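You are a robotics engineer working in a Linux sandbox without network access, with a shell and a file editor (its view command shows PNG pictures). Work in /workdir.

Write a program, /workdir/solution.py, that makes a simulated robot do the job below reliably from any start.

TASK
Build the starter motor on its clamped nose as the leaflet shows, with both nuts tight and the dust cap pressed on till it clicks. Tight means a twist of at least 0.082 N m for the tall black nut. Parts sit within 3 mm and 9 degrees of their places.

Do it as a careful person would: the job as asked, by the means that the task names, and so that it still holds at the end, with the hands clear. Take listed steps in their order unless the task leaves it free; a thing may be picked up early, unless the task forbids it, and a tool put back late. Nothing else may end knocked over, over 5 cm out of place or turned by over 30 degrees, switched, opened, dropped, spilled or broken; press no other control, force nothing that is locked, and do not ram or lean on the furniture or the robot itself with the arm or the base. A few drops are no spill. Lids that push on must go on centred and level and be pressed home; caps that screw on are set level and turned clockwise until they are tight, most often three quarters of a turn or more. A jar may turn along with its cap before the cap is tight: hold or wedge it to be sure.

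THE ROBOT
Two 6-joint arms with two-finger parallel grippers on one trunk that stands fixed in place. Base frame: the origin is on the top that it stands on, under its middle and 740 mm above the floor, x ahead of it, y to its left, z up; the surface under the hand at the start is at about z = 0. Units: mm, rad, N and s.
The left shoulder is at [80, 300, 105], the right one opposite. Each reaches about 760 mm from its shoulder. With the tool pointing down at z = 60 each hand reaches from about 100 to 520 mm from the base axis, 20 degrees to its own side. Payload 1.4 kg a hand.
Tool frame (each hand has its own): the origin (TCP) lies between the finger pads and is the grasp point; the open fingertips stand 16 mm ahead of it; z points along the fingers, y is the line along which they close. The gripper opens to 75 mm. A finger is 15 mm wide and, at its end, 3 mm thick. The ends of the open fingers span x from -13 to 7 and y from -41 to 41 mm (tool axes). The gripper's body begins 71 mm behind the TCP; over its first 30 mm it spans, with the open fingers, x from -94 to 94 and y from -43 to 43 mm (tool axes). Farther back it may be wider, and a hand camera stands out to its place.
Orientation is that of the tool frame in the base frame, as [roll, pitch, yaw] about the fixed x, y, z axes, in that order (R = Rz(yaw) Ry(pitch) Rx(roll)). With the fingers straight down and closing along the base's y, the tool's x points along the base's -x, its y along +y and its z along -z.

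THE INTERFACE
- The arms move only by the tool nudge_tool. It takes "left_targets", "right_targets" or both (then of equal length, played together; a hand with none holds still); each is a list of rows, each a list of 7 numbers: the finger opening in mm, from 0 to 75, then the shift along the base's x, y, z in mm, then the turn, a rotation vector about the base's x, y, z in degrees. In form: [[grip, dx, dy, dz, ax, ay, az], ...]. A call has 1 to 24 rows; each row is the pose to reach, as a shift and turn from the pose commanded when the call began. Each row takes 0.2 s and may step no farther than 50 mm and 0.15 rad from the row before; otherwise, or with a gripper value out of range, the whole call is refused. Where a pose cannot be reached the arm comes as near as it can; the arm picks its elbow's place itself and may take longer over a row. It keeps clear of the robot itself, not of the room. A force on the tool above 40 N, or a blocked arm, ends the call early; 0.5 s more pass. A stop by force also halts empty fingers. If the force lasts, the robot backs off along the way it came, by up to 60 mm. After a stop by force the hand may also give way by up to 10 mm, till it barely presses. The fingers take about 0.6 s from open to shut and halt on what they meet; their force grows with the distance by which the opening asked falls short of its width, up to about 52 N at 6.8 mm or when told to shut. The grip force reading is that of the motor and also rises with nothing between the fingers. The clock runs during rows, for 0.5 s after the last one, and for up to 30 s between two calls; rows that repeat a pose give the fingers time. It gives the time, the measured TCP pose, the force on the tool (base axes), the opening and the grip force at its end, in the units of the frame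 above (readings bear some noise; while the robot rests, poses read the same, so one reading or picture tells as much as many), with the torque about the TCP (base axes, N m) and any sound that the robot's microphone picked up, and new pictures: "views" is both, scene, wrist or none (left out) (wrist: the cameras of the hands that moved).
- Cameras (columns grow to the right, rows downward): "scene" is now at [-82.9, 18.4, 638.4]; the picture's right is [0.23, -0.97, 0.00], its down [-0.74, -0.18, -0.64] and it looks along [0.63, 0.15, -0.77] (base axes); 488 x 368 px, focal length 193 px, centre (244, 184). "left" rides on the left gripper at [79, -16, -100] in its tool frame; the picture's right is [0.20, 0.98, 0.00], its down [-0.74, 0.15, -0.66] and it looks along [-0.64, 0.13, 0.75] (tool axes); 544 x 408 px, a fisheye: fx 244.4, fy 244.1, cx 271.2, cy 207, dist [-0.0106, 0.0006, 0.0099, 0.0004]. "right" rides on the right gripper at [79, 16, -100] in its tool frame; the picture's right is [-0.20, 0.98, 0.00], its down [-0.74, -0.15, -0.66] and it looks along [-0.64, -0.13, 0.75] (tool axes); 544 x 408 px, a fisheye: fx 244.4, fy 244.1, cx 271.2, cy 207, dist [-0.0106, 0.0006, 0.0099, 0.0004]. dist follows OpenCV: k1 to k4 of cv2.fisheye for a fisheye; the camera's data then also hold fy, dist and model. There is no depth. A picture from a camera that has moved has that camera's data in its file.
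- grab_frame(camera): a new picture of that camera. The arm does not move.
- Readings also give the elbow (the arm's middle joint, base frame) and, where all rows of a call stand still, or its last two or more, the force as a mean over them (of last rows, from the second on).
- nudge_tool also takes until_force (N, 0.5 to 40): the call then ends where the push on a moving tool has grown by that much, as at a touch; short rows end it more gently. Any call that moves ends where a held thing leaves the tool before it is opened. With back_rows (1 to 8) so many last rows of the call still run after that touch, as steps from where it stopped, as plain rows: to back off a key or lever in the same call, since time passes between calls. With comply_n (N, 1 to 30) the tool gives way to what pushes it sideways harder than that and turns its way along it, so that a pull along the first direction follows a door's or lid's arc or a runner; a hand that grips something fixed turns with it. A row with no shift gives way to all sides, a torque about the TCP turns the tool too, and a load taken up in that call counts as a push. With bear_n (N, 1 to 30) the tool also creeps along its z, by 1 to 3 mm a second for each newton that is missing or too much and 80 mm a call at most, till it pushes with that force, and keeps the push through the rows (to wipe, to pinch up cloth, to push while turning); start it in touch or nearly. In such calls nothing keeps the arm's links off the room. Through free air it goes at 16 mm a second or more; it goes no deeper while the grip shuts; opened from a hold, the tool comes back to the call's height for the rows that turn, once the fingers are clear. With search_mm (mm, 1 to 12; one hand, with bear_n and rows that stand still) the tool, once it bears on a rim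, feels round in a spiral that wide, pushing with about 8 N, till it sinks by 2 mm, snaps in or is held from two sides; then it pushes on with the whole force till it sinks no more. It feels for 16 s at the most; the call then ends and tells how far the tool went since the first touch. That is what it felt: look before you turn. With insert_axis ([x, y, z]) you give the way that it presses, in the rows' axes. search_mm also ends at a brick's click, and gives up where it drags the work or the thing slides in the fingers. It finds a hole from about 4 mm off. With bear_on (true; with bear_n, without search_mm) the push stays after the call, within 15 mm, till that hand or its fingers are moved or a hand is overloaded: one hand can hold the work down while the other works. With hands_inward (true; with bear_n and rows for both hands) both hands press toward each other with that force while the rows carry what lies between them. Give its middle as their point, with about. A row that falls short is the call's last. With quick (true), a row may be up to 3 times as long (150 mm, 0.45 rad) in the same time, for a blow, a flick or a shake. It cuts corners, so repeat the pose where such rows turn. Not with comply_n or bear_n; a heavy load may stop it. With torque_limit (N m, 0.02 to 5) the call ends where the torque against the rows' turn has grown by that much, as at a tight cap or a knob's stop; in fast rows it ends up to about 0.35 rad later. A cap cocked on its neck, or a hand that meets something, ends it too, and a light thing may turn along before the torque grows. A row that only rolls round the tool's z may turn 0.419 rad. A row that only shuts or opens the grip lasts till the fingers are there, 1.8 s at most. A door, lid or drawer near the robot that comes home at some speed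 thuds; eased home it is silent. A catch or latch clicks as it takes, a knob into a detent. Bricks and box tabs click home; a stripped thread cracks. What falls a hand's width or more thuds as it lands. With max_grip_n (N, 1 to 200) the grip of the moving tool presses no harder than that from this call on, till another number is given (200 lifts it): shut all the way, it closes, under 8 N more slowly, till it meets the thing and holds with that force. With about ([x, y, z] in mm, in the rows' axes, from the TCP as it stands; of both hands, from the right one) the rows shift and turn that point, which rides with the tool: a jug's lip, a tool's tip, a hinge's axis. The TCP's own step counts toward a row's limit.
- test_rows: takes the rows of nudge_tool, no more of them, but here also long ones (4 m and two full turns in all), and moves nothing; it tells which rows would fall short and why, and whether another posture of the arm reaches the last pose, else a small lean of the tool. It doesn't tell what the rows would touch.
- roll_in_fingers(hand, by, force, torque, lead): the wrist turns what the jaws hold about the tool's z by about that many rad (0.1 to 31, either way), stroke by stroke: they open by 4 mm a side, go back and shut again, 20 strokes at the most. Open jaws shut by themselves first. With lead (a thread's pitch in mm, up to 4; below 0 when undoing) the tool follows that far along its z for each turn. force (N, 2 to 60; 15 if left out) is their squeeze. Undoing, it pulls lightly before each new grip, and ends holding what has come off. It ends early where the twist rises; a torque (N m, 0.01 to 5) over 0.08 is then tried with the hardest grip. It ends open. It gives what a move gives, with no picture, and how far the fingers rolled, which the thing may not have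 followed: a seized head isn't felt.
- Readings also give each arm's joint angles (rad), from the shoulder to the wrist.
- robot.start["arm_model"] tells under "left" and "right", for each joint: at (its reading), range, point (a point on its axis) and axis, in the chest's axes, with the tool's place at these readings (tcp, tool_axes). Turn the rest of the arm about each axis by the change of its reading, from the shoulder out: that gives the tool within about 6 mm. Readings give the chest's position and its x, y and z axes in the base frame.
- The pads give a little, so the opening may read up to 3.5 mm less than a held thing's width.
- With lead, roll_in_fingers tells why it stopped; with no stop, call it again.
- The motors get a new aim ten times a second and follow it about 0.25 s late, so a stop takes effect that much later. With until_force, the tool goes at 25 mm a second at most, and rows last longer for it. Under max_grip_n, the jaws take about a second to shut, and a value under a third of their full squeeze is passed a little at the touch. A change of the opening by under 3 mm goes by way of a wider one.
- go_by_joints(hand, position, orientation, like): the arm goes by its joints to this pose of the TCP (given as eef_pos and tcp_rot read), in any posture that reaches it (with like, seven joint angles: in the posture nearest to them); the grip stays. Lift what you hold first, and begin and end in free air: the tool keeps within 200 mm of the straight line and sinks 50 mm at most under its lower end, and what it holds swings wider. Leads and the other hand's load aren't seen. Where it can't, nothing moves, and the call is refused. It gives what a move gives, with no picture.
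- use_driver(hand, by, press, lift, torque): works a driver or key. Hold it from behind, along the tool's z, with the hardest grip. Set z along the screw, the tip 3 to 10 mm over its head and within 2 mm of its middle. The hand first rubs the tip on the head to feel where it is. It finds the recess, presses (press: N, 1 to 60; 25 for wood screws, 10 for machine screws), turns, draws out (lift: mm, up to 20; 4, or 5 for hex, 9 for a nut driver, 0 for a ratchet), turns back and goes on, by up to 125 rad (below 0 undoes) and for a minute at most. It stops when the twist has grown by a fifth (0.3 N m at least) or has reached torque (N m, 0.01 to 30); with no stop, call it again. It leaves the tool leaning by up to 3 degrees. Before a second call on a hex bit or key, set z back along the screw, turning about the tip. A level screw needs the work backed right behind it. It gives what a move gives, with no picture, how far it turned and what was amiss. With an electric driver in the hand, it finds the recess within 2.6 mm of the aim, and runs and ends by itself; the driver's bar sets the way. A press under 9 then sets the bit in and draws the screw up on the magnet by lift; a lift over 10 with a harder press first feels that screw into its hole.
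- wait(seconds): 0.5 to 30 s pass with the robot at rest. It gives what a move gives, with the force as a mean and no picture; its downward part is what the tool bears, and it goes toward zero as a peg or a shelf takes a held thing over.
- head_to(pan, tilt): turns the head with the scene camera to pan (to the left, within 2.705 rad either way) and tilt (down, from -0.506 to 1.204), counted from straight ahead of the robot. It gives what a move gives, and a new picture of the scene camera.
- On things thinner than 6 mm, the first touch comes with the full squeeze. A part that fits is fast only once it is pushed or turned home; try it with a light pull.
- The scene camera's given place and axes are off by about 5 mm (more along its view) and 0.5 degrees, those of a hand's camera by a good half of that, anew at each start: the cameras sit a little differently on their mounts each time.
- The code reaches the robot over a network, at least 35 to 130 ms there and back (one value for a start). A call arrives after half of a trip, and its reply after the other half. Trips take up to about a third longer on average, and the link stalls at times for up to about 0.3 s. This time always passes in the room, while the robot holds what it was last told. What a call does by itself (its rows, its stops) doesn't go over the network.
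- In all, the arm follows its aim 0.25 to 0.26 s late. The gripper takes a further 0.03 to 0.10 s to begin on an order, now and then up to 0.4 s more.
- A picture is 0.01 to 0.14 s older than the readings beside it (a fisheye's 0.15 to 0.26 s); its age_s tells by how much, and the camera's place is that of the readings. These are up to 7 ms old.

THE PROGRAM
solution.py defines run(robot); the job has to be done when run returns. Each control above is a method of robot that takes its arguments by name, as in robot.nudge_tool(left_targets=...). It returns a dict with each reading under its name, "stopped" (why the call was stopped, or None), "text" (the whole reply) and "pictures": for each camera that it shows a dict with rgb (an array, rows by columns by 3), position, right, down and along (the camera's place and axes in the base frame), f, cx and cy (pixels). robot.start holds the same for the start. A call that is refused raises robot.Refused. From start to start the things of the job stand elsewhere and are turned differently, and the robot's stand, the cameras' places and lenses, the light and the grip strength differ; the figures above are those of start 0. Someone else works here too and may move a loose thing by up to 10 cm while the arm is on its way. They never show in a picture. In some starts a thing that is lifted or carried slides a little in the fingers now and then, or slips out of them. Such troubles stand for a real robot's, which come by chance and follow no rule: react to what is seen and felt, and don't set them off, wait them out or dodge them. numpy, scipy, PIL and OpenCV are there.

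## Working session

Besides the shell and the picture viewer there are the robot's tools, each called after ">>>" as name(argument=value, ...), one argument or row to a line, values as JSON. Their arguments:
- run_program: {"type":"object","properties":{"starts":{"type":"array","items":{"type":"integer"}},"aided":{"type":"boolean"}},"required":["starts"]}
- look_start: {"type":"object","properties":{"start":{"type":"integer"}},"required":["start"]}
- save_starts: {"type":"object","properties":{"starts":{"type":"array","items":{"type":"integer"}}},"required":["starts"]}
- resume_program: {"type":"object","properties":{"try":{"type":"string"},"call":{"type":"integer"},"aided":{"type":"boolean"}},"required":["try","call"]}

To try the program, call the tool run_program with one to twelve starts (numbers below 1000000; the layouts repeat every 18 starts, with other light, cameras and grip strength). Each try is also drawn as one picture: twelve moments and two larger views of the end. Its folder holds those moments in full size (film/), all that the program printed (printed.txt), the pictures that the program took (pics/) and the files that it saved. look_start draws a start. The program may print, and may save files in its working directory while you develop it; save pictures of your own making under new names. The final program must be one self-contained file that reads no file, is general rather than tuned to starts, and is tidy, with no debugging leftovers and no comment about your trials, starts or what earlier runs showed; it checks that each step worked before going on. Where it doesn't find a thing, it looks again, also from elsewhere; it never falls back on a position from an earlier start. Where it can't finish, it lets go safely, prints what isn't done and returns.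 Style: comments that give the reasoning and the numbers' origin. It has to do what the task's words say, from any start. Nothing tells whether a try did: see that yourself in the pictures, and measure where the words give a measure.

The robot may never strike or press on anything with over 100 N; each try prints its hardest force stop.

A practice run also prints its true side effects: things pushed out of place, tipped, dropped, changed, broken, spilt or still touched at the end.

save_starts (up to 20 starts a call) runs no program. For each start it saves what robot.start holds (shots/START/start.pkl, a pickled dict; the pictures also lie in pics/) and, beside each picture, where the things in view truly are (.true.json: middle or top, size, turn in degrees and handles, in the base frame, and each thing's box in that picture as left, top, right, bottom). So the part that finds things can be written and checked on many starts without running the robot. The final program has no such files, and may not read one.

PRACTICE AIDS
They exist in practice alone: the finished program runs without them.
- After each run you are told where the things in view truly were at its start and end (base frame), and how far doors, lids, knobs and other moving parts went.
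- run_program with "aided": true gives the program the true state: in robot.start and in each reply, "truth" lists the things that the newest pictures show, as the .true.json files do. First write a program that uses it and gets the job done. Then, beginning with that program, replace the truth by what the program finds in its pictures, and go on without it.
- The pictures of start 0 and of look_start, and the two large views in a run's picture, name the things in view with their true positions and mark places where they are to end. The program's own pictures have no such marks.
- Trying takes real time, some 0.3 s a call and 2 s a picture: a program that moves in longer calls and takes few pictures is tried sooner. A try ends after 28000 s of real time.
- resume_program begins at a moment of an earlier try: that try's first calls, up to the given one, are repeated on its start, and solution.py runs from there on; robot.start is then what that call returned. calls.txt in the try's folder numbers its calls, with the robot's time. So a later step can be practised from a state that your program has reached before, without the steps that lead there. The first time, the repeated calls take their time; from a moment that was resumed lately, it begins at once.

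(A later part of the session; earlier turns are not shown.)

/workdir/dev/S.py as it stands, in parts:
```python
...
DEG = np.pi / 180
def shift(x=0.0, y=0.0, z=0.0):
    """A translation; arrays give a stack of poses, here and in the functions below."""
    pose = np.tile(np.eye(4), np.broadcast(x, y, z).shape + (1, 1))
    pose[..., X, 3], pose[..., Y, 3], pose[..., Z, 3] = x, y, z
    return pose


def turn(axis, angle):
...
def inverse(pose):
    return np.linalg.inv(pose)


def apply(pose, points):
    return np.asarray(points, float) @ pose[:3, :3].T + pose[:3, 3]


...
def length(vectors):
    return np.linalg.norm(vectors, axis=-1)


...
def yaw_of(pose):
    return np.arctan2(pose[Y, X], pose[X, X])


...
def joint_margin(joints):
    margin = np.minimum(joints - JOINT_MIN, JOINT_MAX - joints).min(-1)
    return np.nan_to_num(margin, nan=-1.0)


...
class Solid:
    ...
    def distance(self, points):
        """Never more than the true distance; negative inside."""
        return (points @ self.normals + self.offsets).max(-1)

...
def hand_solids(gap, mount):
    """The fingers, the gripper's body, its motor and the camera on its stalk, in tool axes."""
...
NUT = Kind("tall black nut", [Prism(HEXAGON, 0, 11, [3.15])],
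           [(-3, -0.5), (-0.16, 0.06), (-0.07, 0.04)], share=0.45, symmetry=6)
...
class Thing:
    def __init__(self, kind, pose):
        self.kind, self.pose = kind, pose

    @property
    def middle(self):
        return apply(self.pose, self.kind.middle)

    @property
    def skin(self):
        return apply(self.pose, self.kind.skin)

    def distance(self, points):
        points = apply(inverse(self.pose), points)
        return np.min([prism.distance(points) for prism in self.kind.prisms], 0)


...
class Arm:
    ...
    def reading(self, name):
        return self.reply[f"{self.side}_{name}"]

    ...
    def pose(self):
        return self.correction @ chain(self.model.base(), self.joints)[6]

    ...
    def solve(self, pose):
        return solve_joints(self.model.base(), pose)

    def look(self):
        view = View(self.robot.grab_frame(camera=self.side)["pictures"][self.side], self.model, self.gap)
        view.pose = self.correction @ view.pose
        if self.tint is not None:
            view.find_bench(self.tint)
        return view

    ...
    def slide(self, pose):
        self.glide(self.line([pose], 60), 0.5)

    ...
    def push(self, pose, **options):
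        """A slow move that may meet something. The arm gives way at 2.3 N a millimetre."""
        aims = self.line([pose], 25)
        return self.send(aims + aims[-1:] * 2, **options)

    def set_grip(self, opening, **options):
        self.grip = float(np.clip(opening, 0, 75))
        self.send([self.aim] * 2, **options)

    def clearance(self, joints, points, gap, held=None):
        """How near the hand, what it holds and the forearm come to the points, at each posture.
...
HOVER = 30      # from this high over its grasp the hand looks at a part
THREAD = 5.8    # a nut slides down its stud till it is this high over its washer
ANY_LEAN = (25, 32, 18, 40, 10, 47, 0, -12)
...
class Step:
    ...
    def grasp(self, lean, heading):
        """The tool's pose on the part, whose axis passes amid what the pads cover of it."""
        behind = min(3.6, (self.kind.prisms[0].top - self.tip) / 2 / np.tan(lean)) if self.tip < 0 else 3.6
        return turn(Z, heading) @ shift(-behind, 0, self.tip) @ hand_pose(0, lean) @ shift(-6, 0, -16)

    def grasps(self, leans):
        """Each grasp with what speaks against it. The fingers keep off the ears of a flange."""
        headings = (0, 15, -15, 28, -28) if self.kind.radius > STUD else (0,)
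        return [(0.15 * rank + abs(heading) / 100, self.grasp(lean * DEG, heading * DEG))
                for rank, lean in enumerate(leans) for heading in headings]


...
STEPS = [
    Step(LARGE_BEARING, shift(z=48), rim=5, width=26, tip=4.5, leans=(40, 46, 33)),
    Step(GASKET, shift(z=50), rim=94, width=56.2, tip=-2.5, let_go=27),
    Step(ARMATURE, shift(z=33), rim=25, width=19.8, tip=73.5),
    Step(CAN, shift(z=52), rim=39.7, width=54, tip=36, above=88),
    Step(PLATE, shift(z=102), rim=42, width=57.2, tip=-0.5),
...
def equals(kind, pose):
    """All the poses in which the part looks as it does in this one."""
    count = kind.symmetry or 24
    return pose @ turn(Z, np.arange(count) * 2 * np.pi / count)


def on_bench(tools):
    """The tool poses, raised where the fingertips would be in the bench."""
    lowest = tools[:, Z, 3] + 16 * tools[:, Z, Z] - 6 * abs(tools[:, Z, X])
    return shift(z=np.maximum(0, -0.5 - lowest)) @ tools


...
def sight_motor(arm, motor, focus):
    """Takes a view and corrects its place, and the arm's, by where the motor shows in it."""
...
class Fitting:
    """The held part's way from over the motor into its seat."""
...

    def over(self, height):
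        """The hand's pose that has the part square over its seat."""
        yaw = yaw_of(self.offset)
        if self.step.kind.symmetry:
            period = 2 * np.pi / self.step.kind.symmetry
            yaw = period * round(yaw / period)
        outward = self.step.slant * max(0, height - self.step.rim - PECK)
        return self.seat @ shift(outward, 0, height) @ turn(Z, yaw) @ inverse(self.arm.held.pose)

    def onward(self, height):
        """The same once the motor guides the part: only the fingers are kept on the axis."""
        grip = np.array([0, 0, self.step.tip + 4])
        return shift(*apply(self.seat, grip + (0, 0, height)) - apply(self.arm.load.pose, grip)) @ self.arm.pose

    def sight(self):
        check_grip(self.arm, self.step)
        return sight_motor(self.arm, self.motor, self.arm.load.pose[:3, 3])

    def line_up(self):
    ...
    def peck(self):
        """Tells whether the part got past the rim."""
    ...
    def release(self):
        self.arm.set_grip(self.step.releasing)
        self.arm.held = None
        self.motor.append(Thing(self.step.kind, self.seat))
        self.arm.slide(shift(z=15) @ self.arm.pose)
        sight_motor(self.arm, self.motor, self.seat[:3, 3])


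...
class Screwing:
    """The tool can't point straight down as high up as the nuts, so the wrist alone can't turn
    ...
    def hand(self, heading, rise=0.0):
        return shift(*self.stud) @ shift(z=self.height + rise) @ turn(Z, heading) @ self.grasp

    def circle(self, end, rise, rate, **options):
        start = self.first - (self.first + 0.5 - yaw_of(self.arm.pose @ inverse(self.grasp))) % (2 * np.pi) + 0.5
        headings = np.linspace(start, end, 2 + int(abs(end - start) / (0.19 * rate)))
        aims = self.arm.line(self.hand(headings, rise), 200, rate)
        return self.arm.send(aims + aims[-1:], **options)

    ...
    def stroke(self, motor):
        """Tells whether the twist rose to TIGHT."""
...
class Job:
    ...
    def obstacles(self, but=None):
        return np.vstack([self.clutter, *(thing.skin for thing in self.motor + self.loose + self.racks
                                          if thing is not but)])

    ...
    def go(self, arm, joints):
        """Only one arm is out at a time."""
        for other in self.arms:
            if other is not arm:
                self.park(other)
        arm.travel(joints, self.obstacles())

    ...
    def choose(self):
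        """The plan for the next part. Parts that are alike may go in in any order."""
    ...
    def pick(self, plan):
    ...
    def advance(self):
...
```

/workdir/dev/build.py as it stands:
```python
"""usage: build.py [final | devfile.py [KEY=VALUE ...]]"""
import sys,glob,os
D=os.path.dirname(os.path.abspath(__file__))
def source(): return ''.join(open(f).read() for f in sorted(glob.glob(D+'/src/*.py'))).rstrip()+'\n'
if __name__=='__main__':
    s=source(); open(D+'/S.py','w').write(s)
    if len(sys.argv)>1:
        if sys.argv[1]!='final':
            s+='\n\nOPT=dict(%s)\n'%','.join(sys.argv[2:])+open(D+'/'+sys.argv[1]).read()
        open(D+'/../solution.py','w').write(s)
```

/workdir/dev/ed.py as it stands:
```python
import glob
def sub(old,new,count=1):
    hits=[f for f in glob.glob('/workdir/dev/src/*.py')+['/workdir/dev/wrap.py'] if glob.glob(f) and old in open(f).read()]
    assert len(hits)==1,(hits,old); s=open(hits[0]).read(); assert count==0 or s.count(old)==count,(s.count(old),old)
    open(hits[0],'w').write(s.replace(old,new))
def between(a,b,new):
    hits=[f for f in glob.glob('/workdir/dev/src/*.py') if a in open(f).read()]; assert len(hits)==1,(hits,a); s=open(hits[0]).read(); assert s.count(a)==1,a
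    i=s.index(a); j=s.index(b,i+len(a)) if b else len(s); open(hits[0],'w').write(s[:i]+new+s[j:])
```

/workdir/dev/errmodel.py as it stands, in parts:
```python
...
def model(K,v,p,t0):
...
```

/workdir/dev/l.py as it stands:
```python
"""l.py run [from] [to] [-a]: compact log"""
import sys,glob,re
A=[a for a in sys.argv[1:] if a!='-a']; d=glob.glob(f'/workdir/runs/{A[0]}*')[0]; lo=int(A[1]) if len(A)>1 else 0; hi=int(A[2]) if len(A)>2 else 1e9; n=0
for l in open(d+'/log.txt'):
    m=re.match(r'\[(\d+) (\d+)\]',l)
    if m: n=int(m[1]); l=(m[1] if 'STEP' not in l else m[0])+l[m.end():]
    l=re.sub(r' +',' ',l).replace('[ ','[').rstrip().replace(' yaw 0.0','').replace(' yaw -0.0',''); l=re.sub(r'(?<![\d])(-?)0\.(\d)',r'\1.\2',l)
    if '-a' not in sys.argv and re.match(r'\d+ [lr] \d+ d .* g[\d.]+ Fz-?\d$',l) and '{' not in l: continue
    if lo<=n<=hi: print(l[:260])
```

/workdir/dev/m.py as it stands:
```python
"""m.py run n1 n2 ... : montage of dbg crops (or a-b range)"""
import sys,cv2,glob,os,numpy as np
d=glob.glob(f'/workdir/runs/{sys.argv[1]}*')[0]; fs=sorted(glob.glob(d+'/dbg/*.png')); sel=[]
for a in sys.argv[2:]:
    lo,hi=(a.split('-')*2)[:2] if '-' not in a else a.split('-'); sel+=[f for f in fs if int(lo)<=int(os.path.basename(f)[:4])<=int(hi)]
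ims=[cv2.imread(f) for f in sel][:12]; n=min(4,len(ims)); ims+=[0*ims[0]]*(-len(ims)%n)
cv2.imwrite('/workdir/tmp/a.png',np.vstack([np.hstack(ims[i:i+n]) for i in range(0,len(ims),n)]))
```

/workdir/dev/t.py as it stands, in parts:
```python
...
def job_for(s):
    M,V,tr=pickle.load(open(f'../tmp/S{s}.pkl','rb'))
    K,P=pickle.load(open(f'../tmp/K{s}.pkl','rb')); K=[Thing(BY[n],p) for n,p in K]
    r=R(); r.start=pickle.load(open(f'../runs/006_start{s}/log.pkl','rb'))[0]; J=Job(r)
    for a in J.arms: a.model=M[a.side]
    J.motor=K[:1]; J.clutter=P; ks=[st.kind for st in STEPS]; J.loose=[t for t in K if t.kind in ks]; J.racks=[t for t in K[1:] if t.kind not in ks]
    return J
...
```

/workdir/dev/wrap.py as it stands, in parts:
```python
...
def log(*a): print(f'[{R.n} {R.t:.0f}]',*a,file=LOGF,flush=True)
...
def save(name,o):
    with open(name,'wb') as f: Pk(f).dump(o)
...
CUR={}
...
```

```bash
cd /workdir/dev; python - <<'EOF'
from ed import *
sub("THREAD = 5.8 ","THREAD = 6.0 ")
sub('''        self.arm.held = None
        self.motor.append(Thing(self.step.kind, self.seat))
''','''        self.motor.append(Thing(self.step.kind, self.seat @ turn(Z, self.yaw)))
        self.arm.held = None
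''')
sub('''    def over(self, height):
        """The hand's pose that has the part square over its seat."""
        yaw = yaw_of(self.offset)
        if self.step.kind.symmetry:
            period = 2 * np.pi / self.step.kind.symmetry
            yaw = period * round(yaw / period)
''','''    @property
    def yaw(self):
        """The nearest turn in which the part fits."""
        yaw = yaw_of(self.offset)
        return np.pi * round(yaw / np.pi) if self.step.kind.symmetry == 2 else yaw

    def over(self, height):
        """The hand's pose that has the part square over its seat."""
''')
sub("@ turn(Z, yaw) @ inverse(self.arm.held.pose)","@ turn(Z, self.yaw) @ inverse(self.arm.held.pose)")
EOF
cat > x.py <<'EOF'
job=JOB
for t in job.loose:
    if t.kind is NUT: t.pose=t.pose@turn(Z,30*DEG)
job.advance(); job.advance(); st=STEPS[15]
def tr(): return [(t['yaw'],t['foot_top_z']) for t in R.truth if 'nut' in t['name'] and t['centre'][2]>100]+[t['centre'][2] for t in R.truth if 'stud w' in t['name']]
arm=job.arms[0]
SS=[Screwing(arm,st,nut,32,job.obstacles(nut)) for nut in job.motor[-2:]]; job.SS=SS
def tq(): return '%.3f'%np.mean([R.wait(seconds=.5)['left_wrist_torque'][2] for _ in range(5)])
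CUR['step']=None
for s in SS:
    log((s.first-s.last)/DEG)
    arm.grip=st.opening; job.go(arm,arm.solve(s.hand(s.on_flats,12))); arm.slide(s.hand(s.on_flats))
    while s.height>.55: r=s.stroke(job.motor)
    log('STROKE','seen %.2f h %.2f'%(s.seen,s.height),r,tr())
    if s is SS[0]: arm.slide(shift(z=12)@arm.pose)
save('stateT.pkl',(R.n,job)); log('saved')
for k in range(4):
    s.circle(s.on_flats,0,.7); sight_motor(arm,job.motor[:-1],s.stud); a0=s.on_flats; arm.slide(s.hand(a0)); arm.set_grip(0)
    for a in np.arange(a0-10*DEG,s.last-.01,-10*DEG):
        r=s.circle(a,-1,.3); arm.look(); log('Q','%.0f %.1f'%(a/DEG,yaw_of(arm.pose@inverse(s.grasp))/DEG),arm.gap,tq(),tr(),r,arm.reply['text'].split('.873]')[1])
        if r or arm.gap>11.8: raise SystemExit
    s.nut.pose[:3,:3]=turn(Z,a)[:3,:3]; arm.set_grip(24); arm.look(); log('open',tr())
EOF
python build.py wrap.py "resume=('018_start0',433)" "exp='x.py'"
```

```text
(no output)
```

>>> resume_program(
  try="018_start0",
  call=433,
  aided=true,
)

```text
start 0: the program ran to its end; ended at 1322 s after 491 calls; force stops 0; side effects: sm nut0 is still touched; picture: runs/025_start0/film.png
truly, at the start (base frame, mm): large black bearing middle [139.0, 47.0, 5.0], turned 107.0 degrees; green starter gasket middle [299.0, 285.0, 12.0], turned -53.0 degrees; starter armature middle [449.0, 260.0, 54.0], turned -116.0 degrees; black magnet can middle [179.0, 196.0, 25.0], turned -141.0 degrees; brown brush plate middle [285.0, 155.0, 5.0], turned -111.0 degrees; carbon brush middle [530.0, -155.0, 8.0], turned -92.0 degrees; carbon brush middle [506.0, -309.0, 8.0], turned -94.0 degrees; alloy end cover middle [383.0, -115.0, 14.0], turned 37.0 degrees; small blue bearing middle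 [459.0, -254.0, 5.0], turned 140.0 degrees; steel stud washer middle [258.0, -92.0, 15.0], turned -62.0 degrees; steel stud washer middle [278.0, -131.0, 15.0], turned -62.0 degrees; tall black nut middle [404.0, 111.0, 6.0], turned -113.0 degrees; tall black nut middle [594.0, -311.0, 6.0], turned -128.0 degrees; orange dust cap middle [303.0, -259.0, 7.0], turned -56.0 degrees; armature holder middle [378.0, 185.0, 16.0], turned -90.0 degrees; gasket rest middle [299.0, 285.0, 6.0], turned -53.0 degrees
truly, at the end (base frame, mm): green starter gasket middle [348.0, 29.0, 51.0], turned -89.0 degrees; starter armature middle [348.0, 30.0, 86.0], turned -116.0 degrees; black magnet can middle [348.0, 30.0, 77.0], turned -156.0 degrees; brown brush plate middle [348.0, 30.0, 107.0], turned -90.0 degrees; alloy end cover middle [347.0, 30.0, 119.0], turned 90.0 degrees; small blue bearing middle [348.0, 30.0, 133.0], turned -130.0 degrees; steel stud washer middle [347.0, 66.0, 129.0], turned -18.0 degrees; steel stud washer middle [347.0, -6.0, 129.0], turned -33.0 degrees; tall black nut middle [348.0, 66.0, 135.0], turned 145.0 degrees; tall black nut middle [348.0, -6.0, 136.0], turned 46.0 degrees; orange dust cap middle [303.0, -259.0, 7.0], turned -56.0 degrees; armature holder middle [378.0, 185.0, 16.0], turned -90.0 degrees; pegged washer holder middle [258.0, -92.0, 9.0], turned -62.0 degrees; starter leaflet middle [595.0, 100.0, 133.0], turned -89.0 degrees; gasket rest middle [299.0, 285.0, 6.0], turned -53.0 degrees; copper lighting coil middle [263.0, -360.0, 15.0], turned 174.0 degrees
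```

```bash
cd /workdir/dev; python l.py 025 0 999 | grep -v "stroke m\|{'torque_limit': .13} g[0-9.]* Fz-*[0-9]*$" | cut -c1-200 | sed 's/\.0\b//g'
```

```text
[433 0] STEP 14 tall black nut cpu 0
433 plan 15 right cost .4 lean 25
436 like tall black nut [607.5 -306.1 5.5] [-.2 2 ] 7 score .53
442 load [.2 .7 -.1] [- .4 .2] s42
444 line_up m1.4/42 [.5 .1 19.7] rot[.3 -.1 1.1]
446 line_up m1/43 [-.9 -.4 11.2] rot[.5 -.1 1.1]
448 line_up m.7/42 [.4 -.8 11.8]
450 peck m.1/40 [-.6 .1 3.9]
452 sink m.6/40 [.3 -.3 -.3]
455 advance m1/43
[455 600] STEP 15 tall black nut cpu 3
455 plan 14 left cost .8 lean 25
458 like tall black nut [416.1 111.5 5.5] [-.2 -.3 ] 1 score .63
463 load [1.8 .4 -.1] [.1 -.1 ] s53
465 line_up m1.8/45 [-1 1.7 21.4]
467 line_up m.3/44 [.5 .2 12.5]
469 peck m1.1/44 [.7 .4 7.7]
472 line_up m.9/45 [1.6 -.7 19.9]
474 line_up m.5/44 [-1.5 -.1 10.7]
476 line_up m.3/44 [-1.2 -.1 10.9]
478 line_up m.5/43 [-.6 -.2 11.6]
480 peck m.7/45 [.4  7.9]
483 line_up m1.9/44 [1 .9 21.1]
485 line_up m.3/42 [-1 .6 13.6]
487 line_up m.3/43 [-1.1 .6 13.5]
489 line_up m.7/41 [-.4 .5 12.1]
491 peck m.6/45 [-1.7 .3 3.8]
493 sink m.6/43 [-.4 .4 -.1]
496 advance m1/44
496 119.99999999999999
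600 STROKE seen .56 h .42 None [(-121, [136, 147]), (46, [130, 141]), 129, 129]
601 119.99999999999999
705 STROKE seen .51 h .44 None [(53, [130, 141]), (46, [130, 141]), 129, 129]
705 saved
707 run m1.4/41
716 Q 13 13.7 10.8 -.004 [(43, [130, 141]), (46, [130, 141]), 129, 129] None
723 Q 3 4 10.8 .074 [(34, [130, 141]), (46, [130, 141]), 129, 129] None
730 Q -7 -6.2 10.8 .068 [(24, [130, 141]), (46, [130, 141]), 129, 129] None
737 Q -17 -16.3 10.8 .048 [(13, [130, 141]), (46, [130, 141]), 129, 129] None
744 Q -27 -26.1 10.8 .068 [(4, [130, 141]), (46, [130, 141]), 129, 129] None
751 Q -37 -36.3 10.8 .056 [(-7, [130, 141]), (46, [130, 141]), 129, 129] None
758 Q -47 -46.3 10.8 .048 [(-17, [130, 141]), (46, [130, 141]), 129, 129] None
765 Q -57 -56.1 10.8 .054 [(-26, [130, 141]), (46, [130, 141]), 129, 129] None
772 Q -67 -66.4 10.8 .034 [(-37, [130, 141]), (46, [130, 141]), 129, 129] None
779 Q -77 -76.1 10.8 .066 [(-47, [130, 141]), (46, [130, 141]), 129, 129] None
786 Q -87 -86.4 11 .042 [(-57, [130, 141]), (46, [130, 141]), 129, 129] None
793 Q -97 -96.3 10.8 .038 [(-67, [130, 141]), (46, [130, 141]), 129, 129] None
795 open [(-67, [130, 141]), (46, [130, 141]), 129, 129]
797 run m1.4/42
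806 Q 13 14.1 11 .070 [(-76, [130, 141]), (46, [130, 141]), 129, 129] None
813 Q 3 3.9 11 .046 [(-87, [130, 141]), (46, [130, 141]), 129, 129] None
820 Q -7 -5.8 11 .064 [(-97, [130, 141]), (46, [130, 141]), 129, 129] None
827 Q -17 -16.2 11 .054 [(-107, [130, 141]), (46, [130, 141]), 129, 129] None
834 Q -27 -25.8 11 .066 [(-116, [130, 141]), (46, [130, 141]), 129, 129] None
841 Q -37 -36 11 .072 [(-126, [130, 141]), (46, [130, 141]), 129, 129] None
848 Q -47 -45.7 11 .098 [(-136, [130, 141]), (46, [130, 141]), 129, 129] None
855 Q -57 -55.8 11 .086 [(-146, [130, 141]), (46, [130, 141]), 129, 129] None
862 Q -67 -65.3 11 .118 [(-156, [130, 141]), (46, [130, 141]), 129, 129] None
869 Q -77 -75.2 11 .130 [(-165, [130, 141]), (46, [130, 141]), 129, 129] None
876 Q -87 -85.1 11 .166 [(-175, [130, 141]), (46, [130, 141]), 129, 129] None
883 Q -97 -95.2 11 .210 [(175, [130, 141]), (46, [130, 141]), 129, 129] None
885 open [(175, [130, 141]), (46, [130, 141]), 129, 129]
887 run m.6/40
896 Q 13 15.6 11 .222 [(167, [130, 141]), (46, [130, 141]), 129, 129] None
903 Q 3 5.7 11.3 .290 [(158, [130, 141]), (46, [130, 141]), 129, 129] None
910 Q -7 -3.8 11.3 .330 [(149, [130, 141]), (46, [130, 141]), 129, 129] None
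917 Q -17 -13.8 11.8 .342 [(146, [130, 141]), (46, [130, 141]), 129, 129] None
924 Q -27 -24.2 12.2 .282 [(145, [130, 141]), (46, [130, 141]), 129, 129] None
924 END cpu 20
```

```bash
cd /workdir/dev; cat > x.py <<'EOF'
job=JOB; st=STEPS[15]
def tr(): return [(t['yaw']) for t in R.truth if 'nut' in t['name'] and t['centre'][2]>100]+[t['centre'][2] for t in R.truth if 'stud w' in t['name']]
arm=job.arms[0]; SS=job.SS
def tq(): return '%.3f'%np.mean([R.wait(seconds=.5)['left_wrist_torque'][2] for _ in range(5)])
for s,lims in ((SS[1],(.03,.03,.03,.06,.09,.09,.12)),(SS[0],(.09,.09,.09,.09)),(SS[1],(.09,))):
  arm.grip=st.opening; arm.slide(shift(z=12)@arm.pose); job.go(arm,arm.solve(s.hand(s.on_flats,12))); arm.slide(s.hand(s.on_flats))
  for TIGHT in lims:
    r=s.stroke(job.motor); arm.look(); log('Q',TIGHT,'%.1f'%(yaw_of(arm.pose@inverse(s.grasp))/DEG),arm.gap,tq(),tr(),r); arm.set_grip(24)
arm.slide(shift(z=15)@arm.pose)
save('stateC.pkl',(R.n,job)); log('saved')
plan=job.choose(); arm=plan.arm; job.pick(plan)
job.go(arm, arm.solve(shift(z=plan.rise) @ plan.place))
f=Fitting(arm,plan.step,job.motor); f.line_up(); f.peck(); log('SND',arm.reply['text'].split('.873]')[1])
for h in (1,-2,-5,-8,-11,-14):
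    r=arm.push(f.onward(h)); log('SND',h,arm.reading('mean force'),arm.reply['text'].split('.873]')[1]); f.sight()
    if r: break
EOF
python build.py wrap.py "resume=('025_start0','T')" "exp='x.py'"
```

```text
(no output)
```

>>> resume_program(
  try="025_start0",
  call=705,
  aided=true,
)

```text
start 0: the program ran to its end; ended at 1354 s after 190 calls; force stops 0; side effects: sm cap is still touched; picture: runs/026_start0/film.png
truly, at the start (base frame, mm): large black bearing middle [139.0, 47.0, 5.0], turned 107.0 degrees; green starter gasket middle [299.0, 285.0, 12.0], turned -53.0 degrees; starter armature middle [449.0, 260.0, 54.0], turned -116.0 degrees; black magnet can middle [179.0, 196.0, 25.0], turned -141.0 degrees; brown brush plate middle [285.0, 155.0, 5.0], turned -111.0 degrees; carbon brush middle [530.0, -155.0, 8.0], turned -92.0 degrees; carbon brush middle [506.0, -309.0, 8.0], turned -94.0 degrees; alloy end cover middle [383.0, -115.0, 14.0], turned 37.0 degrees; small blue bearing middle [459.0, -254.0, 5.0], turned 140.0 degrees; steel stud washer middle [258.0, -92.0, 15.0], turned -62.0 degrees; steel stud washer middle [278.0, -131.0, 15.0], turned -62.0 degrees; tall black nut middle [404.0, 111.0, 6.0], turned -113.0 degrees; tall black nut middle [594.0, -311.0, 6.0], turned -128.0 degrees; orange dust cap middle [303.0, -259.0, 7.0], turned -56.0 degrees; armature holder middle [378.0, 185.0, 16.0], turned -90.0 degrees; gasket rest middle [299.0, 285.0, 6.0], turned -53.0 degrees
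truly, at the end (base frame, mm): green starter gasket middle [348.0, 30.0, 51.0], turned -89.0 degrees; starter armature middle [348.0, 30.0, 86.0], turned -116.0 degrees; black magnet can middle [348.0, 30.0, 77.0], turned -156.0 degrees; brown brush plate middle [348.0, 30.0, 106.0], turned -90.0 degrees; alloy end cover middle [347.0, 30.0, 118.0], turned 90.0 degrees; small blue bearing middle [348.0, 30.0, 132.0], turned -130.0 degrees; steel stud washer middle [347.0, 66.0, 129.0], turned -16.0 degrees; steel stud washer middle [347.0, -6.0, 129.0], turned -33.0 degrees; tall black nut middle [348.0, 66.0, 135.0], turned 137.0 degrees; tall black nut middle [348.0, -6.0, 135.0], turned -155.0 degrees; orange dust cap middle [347.0, 30.0, 135.0], turned 19.0 degrees; pegged washer holder middle [258.0, -92.0, 9.0], turned -62.0 degrees; armature holder middle [378.0, 185.0, 16.0], turned -90.0 degrees; starter leaflet middle [595.0, 100.0, 133.0], turned -89.0 degrees; gasket rest middle [299.0, 285.0, 6.0], turned -53.0 degrees; copper lighting coil middle [263.0, -360.0, 15.0], turned 174.0 degrees
```

```bash
cd /workdir/dev; python l.py 026 0 999 | grep -v "stroke m\|{'torque_limit'" | cut -c1-200 | sed 's/\.0\b//g'
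```

```text
720 Q .03 -97.2 24 .026 [-67, 46, 129] None
733 Q .03 -96.9 24 .048 [176, 46, 129] None
746 Q .03 -97 23.5 .036 [144, 48, 129] None
759 Q .06 -96.8 23.5 .038 [140, 48, 129] None
771 Q .09 -54.3 1.2 -.022 [140, 48, 129, 129] stopped in row 14 (left hand): the held thing left the tool; the commanded pose is now the measured one
784 Q .09 -96.8 24.5 .036 [138, 48, 129] None
797 Q .12 -97.1 23.5 .040 [137, 48, 129] None
813 Q .09 -105 24 .022 [137, -73, 129, 129] None
826 Q .09 -104.8 24.5 .034 [137, -155, 129, 129] None
839 Q .09 -104.7 24.5 .034 [137, -155, 129, 129] None
852 Q .09 -104.7 24.5 .024 [137, -155, 129, 129] None
867 Q .09 -54.3 2.9 -.040 [137, -155, 129, 129] stopped in row 14 (left hand): the held thing left the tool; the commanded pose is now the measured one
869 saved
869 plan 16 right cost .5 lean 25
872 like orange dust cap [316.4 -255.9 6.8] [-.1 .8 ] 0 score .66
877 load [2.1 .6 -.3] [- 1 ] s58
879 line_up m1.3/34 [1 -1.1 20.7] rot[1.6 .1 -]
881 line_up m1.3/35 [- -.8 13.2]
883 peck m.4/38 [-.4 -.8 5]
883 SND
884 SND 1 [4.36, 4.24, 4.36]
885 <module> m.3/38 [.4 .2 1.3]
886 SND -2 [2.8, 2.74, 6.8]
887 <module> m.5/36 [.7 .2 1.1] rot[-1 -.2 -]
888 SND -5 [2.2, 1.74, 9.96]
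889 <module> m.8/35 [.7 .3 .8] rot[-1.7 -.2 -]
890 r 3 d [- -.3 -4] 1 g31.7 Fz13 heard:snap
890 SND -8 [.36, .19, 12.71]
heard: snap
891 <module> m.4/36 [.9 .3 ] rot[-2.7 -.3 ]
892 r 3 d [.1 -.2 -3.6] 1 g31.7 Fz16
892 SND -11 [-2.09, -1.26, 15.59]
893 <module> m.9/37 [1.1 .4 .1] rot[-4.2 -.4 -]
894 r 3 d [.2 -.6 -4.1] 1 g31.7 Fz19
894 SND -14 [-3.86, -3.89, 19.04]
895 <module> m.9/37 [1.7 .4 -.1] rot[-5.9 -.6 -]
895 END cpu 8
```

```bash
cd /workdir/dev; grep -h "heard" ../runs/*/log.txt | sed 's/.*heard/heard/' | sort | uniq -c; python l.py 026 705 760 -a | grep "torque_l" | cut -c1-150; rm -f ../tmp/a.png; python m.py 026 872-895
```

```text
      1 heard: snap
      1 heard:snap
```

View /workdir/tmp/a.png

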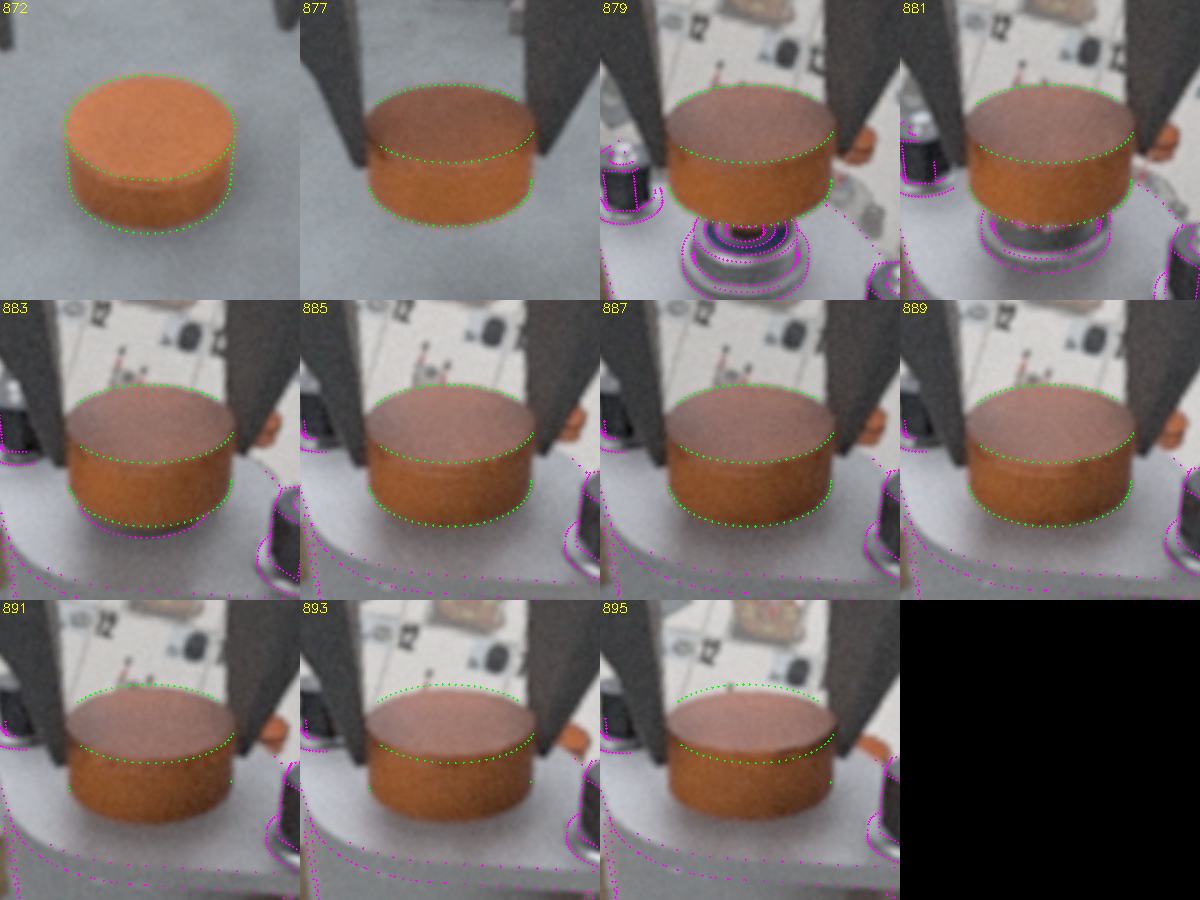

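```bash
cd /workdir/dev
cat > t2.py <<'EOF'
from t import *
for s,si,near in ((1,1,None),(3,1,None),(3,14,(501,122)),(7,5,(408,25)),(7,5,(604,-223)),(8,0,None),(8,5,(281,378)),(8,5,(469,299)),(0,5,(542,-153))):
    J=job_for(s); st=STEPS[si]; th=min([t for t in J.loose if t.kind is st.kind],key=lambda t:length(t.middle[:2]-near) if near else 0)
    done=[x.kind for x in STEPS[:si]]; J.loose=[t for t in J.loose if t.kind not in done]; J.motor+=[Thing(x.kind,J.motor[0].pose@x.seat) for x in STEPS[:si]]
    P=J.obstacles(th); print(s,st.kind.name,th.middle,yaw_of(th.pose)/DEG//1,'nose',J.motor[0].middle[:2])
    for name,pose,rise,gap in [('pick',th.pose,HOVER,st.opening)]+[('seat',J.motor[0].pose@x.seat@shift(z=x.let_go),x.arrival-x.let_go,x.releasing) for x in STEPS if x.kind is st.kind]:
      o=[]
      for a in J.arms:
        best=(-9,-99,0)
        for l in (ANY_LEAN if name=='pick' else st.leans):
          for c,g in st.grasps([l+.01]):
            T=on_bench(equals(st.kind,pose)@g); lo,hi=a.solve(T),a.solve(shift(z=rise)@T); m=np.minimum(joint_margin(lo),joint_margin(hi))
            for i in range(len(T)):
                r=a.clearance(np.array([lo[i],hi[i]]),P,gap).min() if m[i]>.05 else -99
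                best=max(best,(min(m[i],.05),r,l))
        o.append(np.array(best))
      print('   ',name,*o)
EOF
export OMP_NUM_THREADS=1; python t2.py
```

```text
1 green starter gasket [171.51 248.66  12.  ] 90.0 nose [243.42  25.64]
    pick [  0.05   3.8  -12.  ] [ 0.05 14.1  40.  ]
    seat [ 0.05  9.03 10.  ] [ 0.05  9.03 10.  ]
3 green starter gasket [222.98 287.    12.  ] 69.0 nose [348.38  27.73]
    pick [  0.05   8.08 -12.  ] [ 0.05  9.32 40.  ]
    seat [ 0.05  0.06 18.  ] [ 0.05 -1.37 18.  ]
3 tall black nut [501.09 122.39   5.5 ] 23.0 nose [348.38  27.73]
    pick [ 0.05 -2.39 47.  ] [ 0.05 -3.57 47.  ]
    seat [ 0.05  5.25 40.  ] [ 0.05  5.25 32.  ]
    seat [ 0.05  5.25 40.  ] [ 0.05  5.25 32.  ]
7 carbon brush [407.84  25.     7.4 ] -12.0 nose [346.04  39.5 ]
    pick [ 0.05 -7.52 10.  ] [ 0.05 -9.33 10.  ]
    seat [ 0.05  1.55 32.  ] [ -0.25 -99.     3.  ]
    seat [ -0. -99.   3.] [ 0.05  1.55 32.  ]
    seat [ 0.05  2.72 10.  ] [ -0.26 -99.     3.  ]
    seat [ -0. -99.   3.] [ 0.05  1.92 18.  ]
7 carbon brush [ 603.62 -223.18    7.4 ] 106.0 nose [346.04  39.5 ]
    pick [ -1. -99.  47.] [ -1. -99.  47.]
    seat [ 0.05  1.55 32.  ] [ -0.25 -99.     3.  ]
    seat [ -0. -99.   3.] [ 0.05  1.55 32.  ]
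    seat [ 0.05  2.72 10.  ] [ -0.26 -99.     3.  ]
    seat [ -0. -99.   3.] [ 0.05  1.92 18.  ]
8 large black bearing [210.17 482.11   4.95] 0.0 nose [353.74 322.89]
    pick [ 0.05 27.82  0.  ] [ -1. -99.  47.]
    seat [ 0.05 -5.27 33.  ] [ -1. -99.  46.]
8 carbon brush [281.03 377.65   7.4 ] 155.0 nose [353.74 322.89]
    pick [ 0.05 -4.73 18.  ] [ -1. -99.  47.]
    seat [ 0.05  1.55 32.  ] [ -1. -99.  32.]
    seat [ 0.05  1.55 32.  ] [ -1. -99.  32.]
    seat [0.05 3.04 3.  ] [ -1. -99.  32.]
    seat [0.05 3.04 3.  ] [ -1. -99.  32.]
8 carbon brush [469.02 298.74   7.4 ] -1.0 nose [353.74 322.89]
    pick [  0.05 -14.1   40.  ] [ -1. -99.  47.]
    seat [ 0.05  1.55 32.  ] [ -1. -99.  32.]
    seat [ 0.05  1.55 32.  ] [ -1. -99.  32.]
    seat [0.05 3.04 3.  ] [ -1. -99.  32.]
    seat [0.05 3.04 3.  ] [ -1. -99.  32.]
0 carbon brush [ 542.44 -152.94    7.4 ] 97.0 nose [360.16  31.13]
    pick [ -1. -99.  47.] [  0.01 -99.   -12.  ]
    seat [ 0.05  1.55 32.  ] [ -0.28 -99.     3.  ]
    seat [ -0.03 -99.     3.  ] [ 0.05  1.55 32.  ]
    seat [ 0.05  2.72 10.  ] [ -0.29 -99.     3.  ]
    seat [ -0.03 -99.    18.  ] [ 0.05  1.92 18.  ]
```

```bash
cd /workdir/dev; cat > t3.py <<'EOF'
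from t import *
def why(J,a,T,gap,but):
    sol=hand_solids(gap,a.model.nominal_mount); best=[]
    for n,P in [('clutter',J.clutter)]+[(t.kind.name.split()[-1],t.skin) for t in J.motor+J.loose+J.racks if t is not but]:
        L=apply(inverse(T),P)
        for nm,so in zip('f f body motor cam'.split(),sol):
            d=so.distance(L); best.append((round(d.min()),nm,n,P[d.argmin()].round().astype(int).tolist()))
    return min(best)
if __name__=='__main__':
  J=job_for(8); st=STEPS[0]; a=J.arms[0]
  for l in (46,40,33):
    for h in (-30,-15,0,15,30):
        T=shift(*J.motor[0].pose[:3,3])@st.seat@st.grasp(l*DEG,h*DEG); print(l,h,joint_margin(a.solve(T)).round(2),*why(J,a,T,30,None))
EOF
export OMP_NUM_THREADS=1; python t3.py; rm -f ../tmp/a.png; python - <<'EOF'
import cv2,numpy as np
cv2.imwrite('/workdir/tmp/a.png',np.hstack([cv2.imread(f'/workdir/tmp/m{s}.png')[:,:640] for s in (8,3)]))
EOF
```

```text
46 -30 0.61 -2 f nose [353, 357, 144]
46 -15 0.52 1 f nose [348, 309, 53]
46 0 0.48 1 f nose [348, 309, 53]
46 15 0.49 0 f nose [347, 336, 53]
46 30 0.55 -3 f nose [351, 289, 138]
40 -30 0.69 -4 body nose [352, 359, 144]
40 -15 0.62 1 body nose [352, 359, 144]
40 0 0.59 1 f nose [348, 309, 53]
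40 15 0.59 0 body nose [350, 287, 144]
40 30 0.65 -5 body nose [351, 285, 144]
33 -30 0.79 -9 body nose [352, 359, 144]
33 -15 0.74 -5 body nose [352, 359, 144]
33 0 0.71 -1 body nose [350, 287, 144]
33 15 0.72 -6 body nose [350, 287, 144]
33 30 0.76 -10 body nose [351, 285, 144]
```

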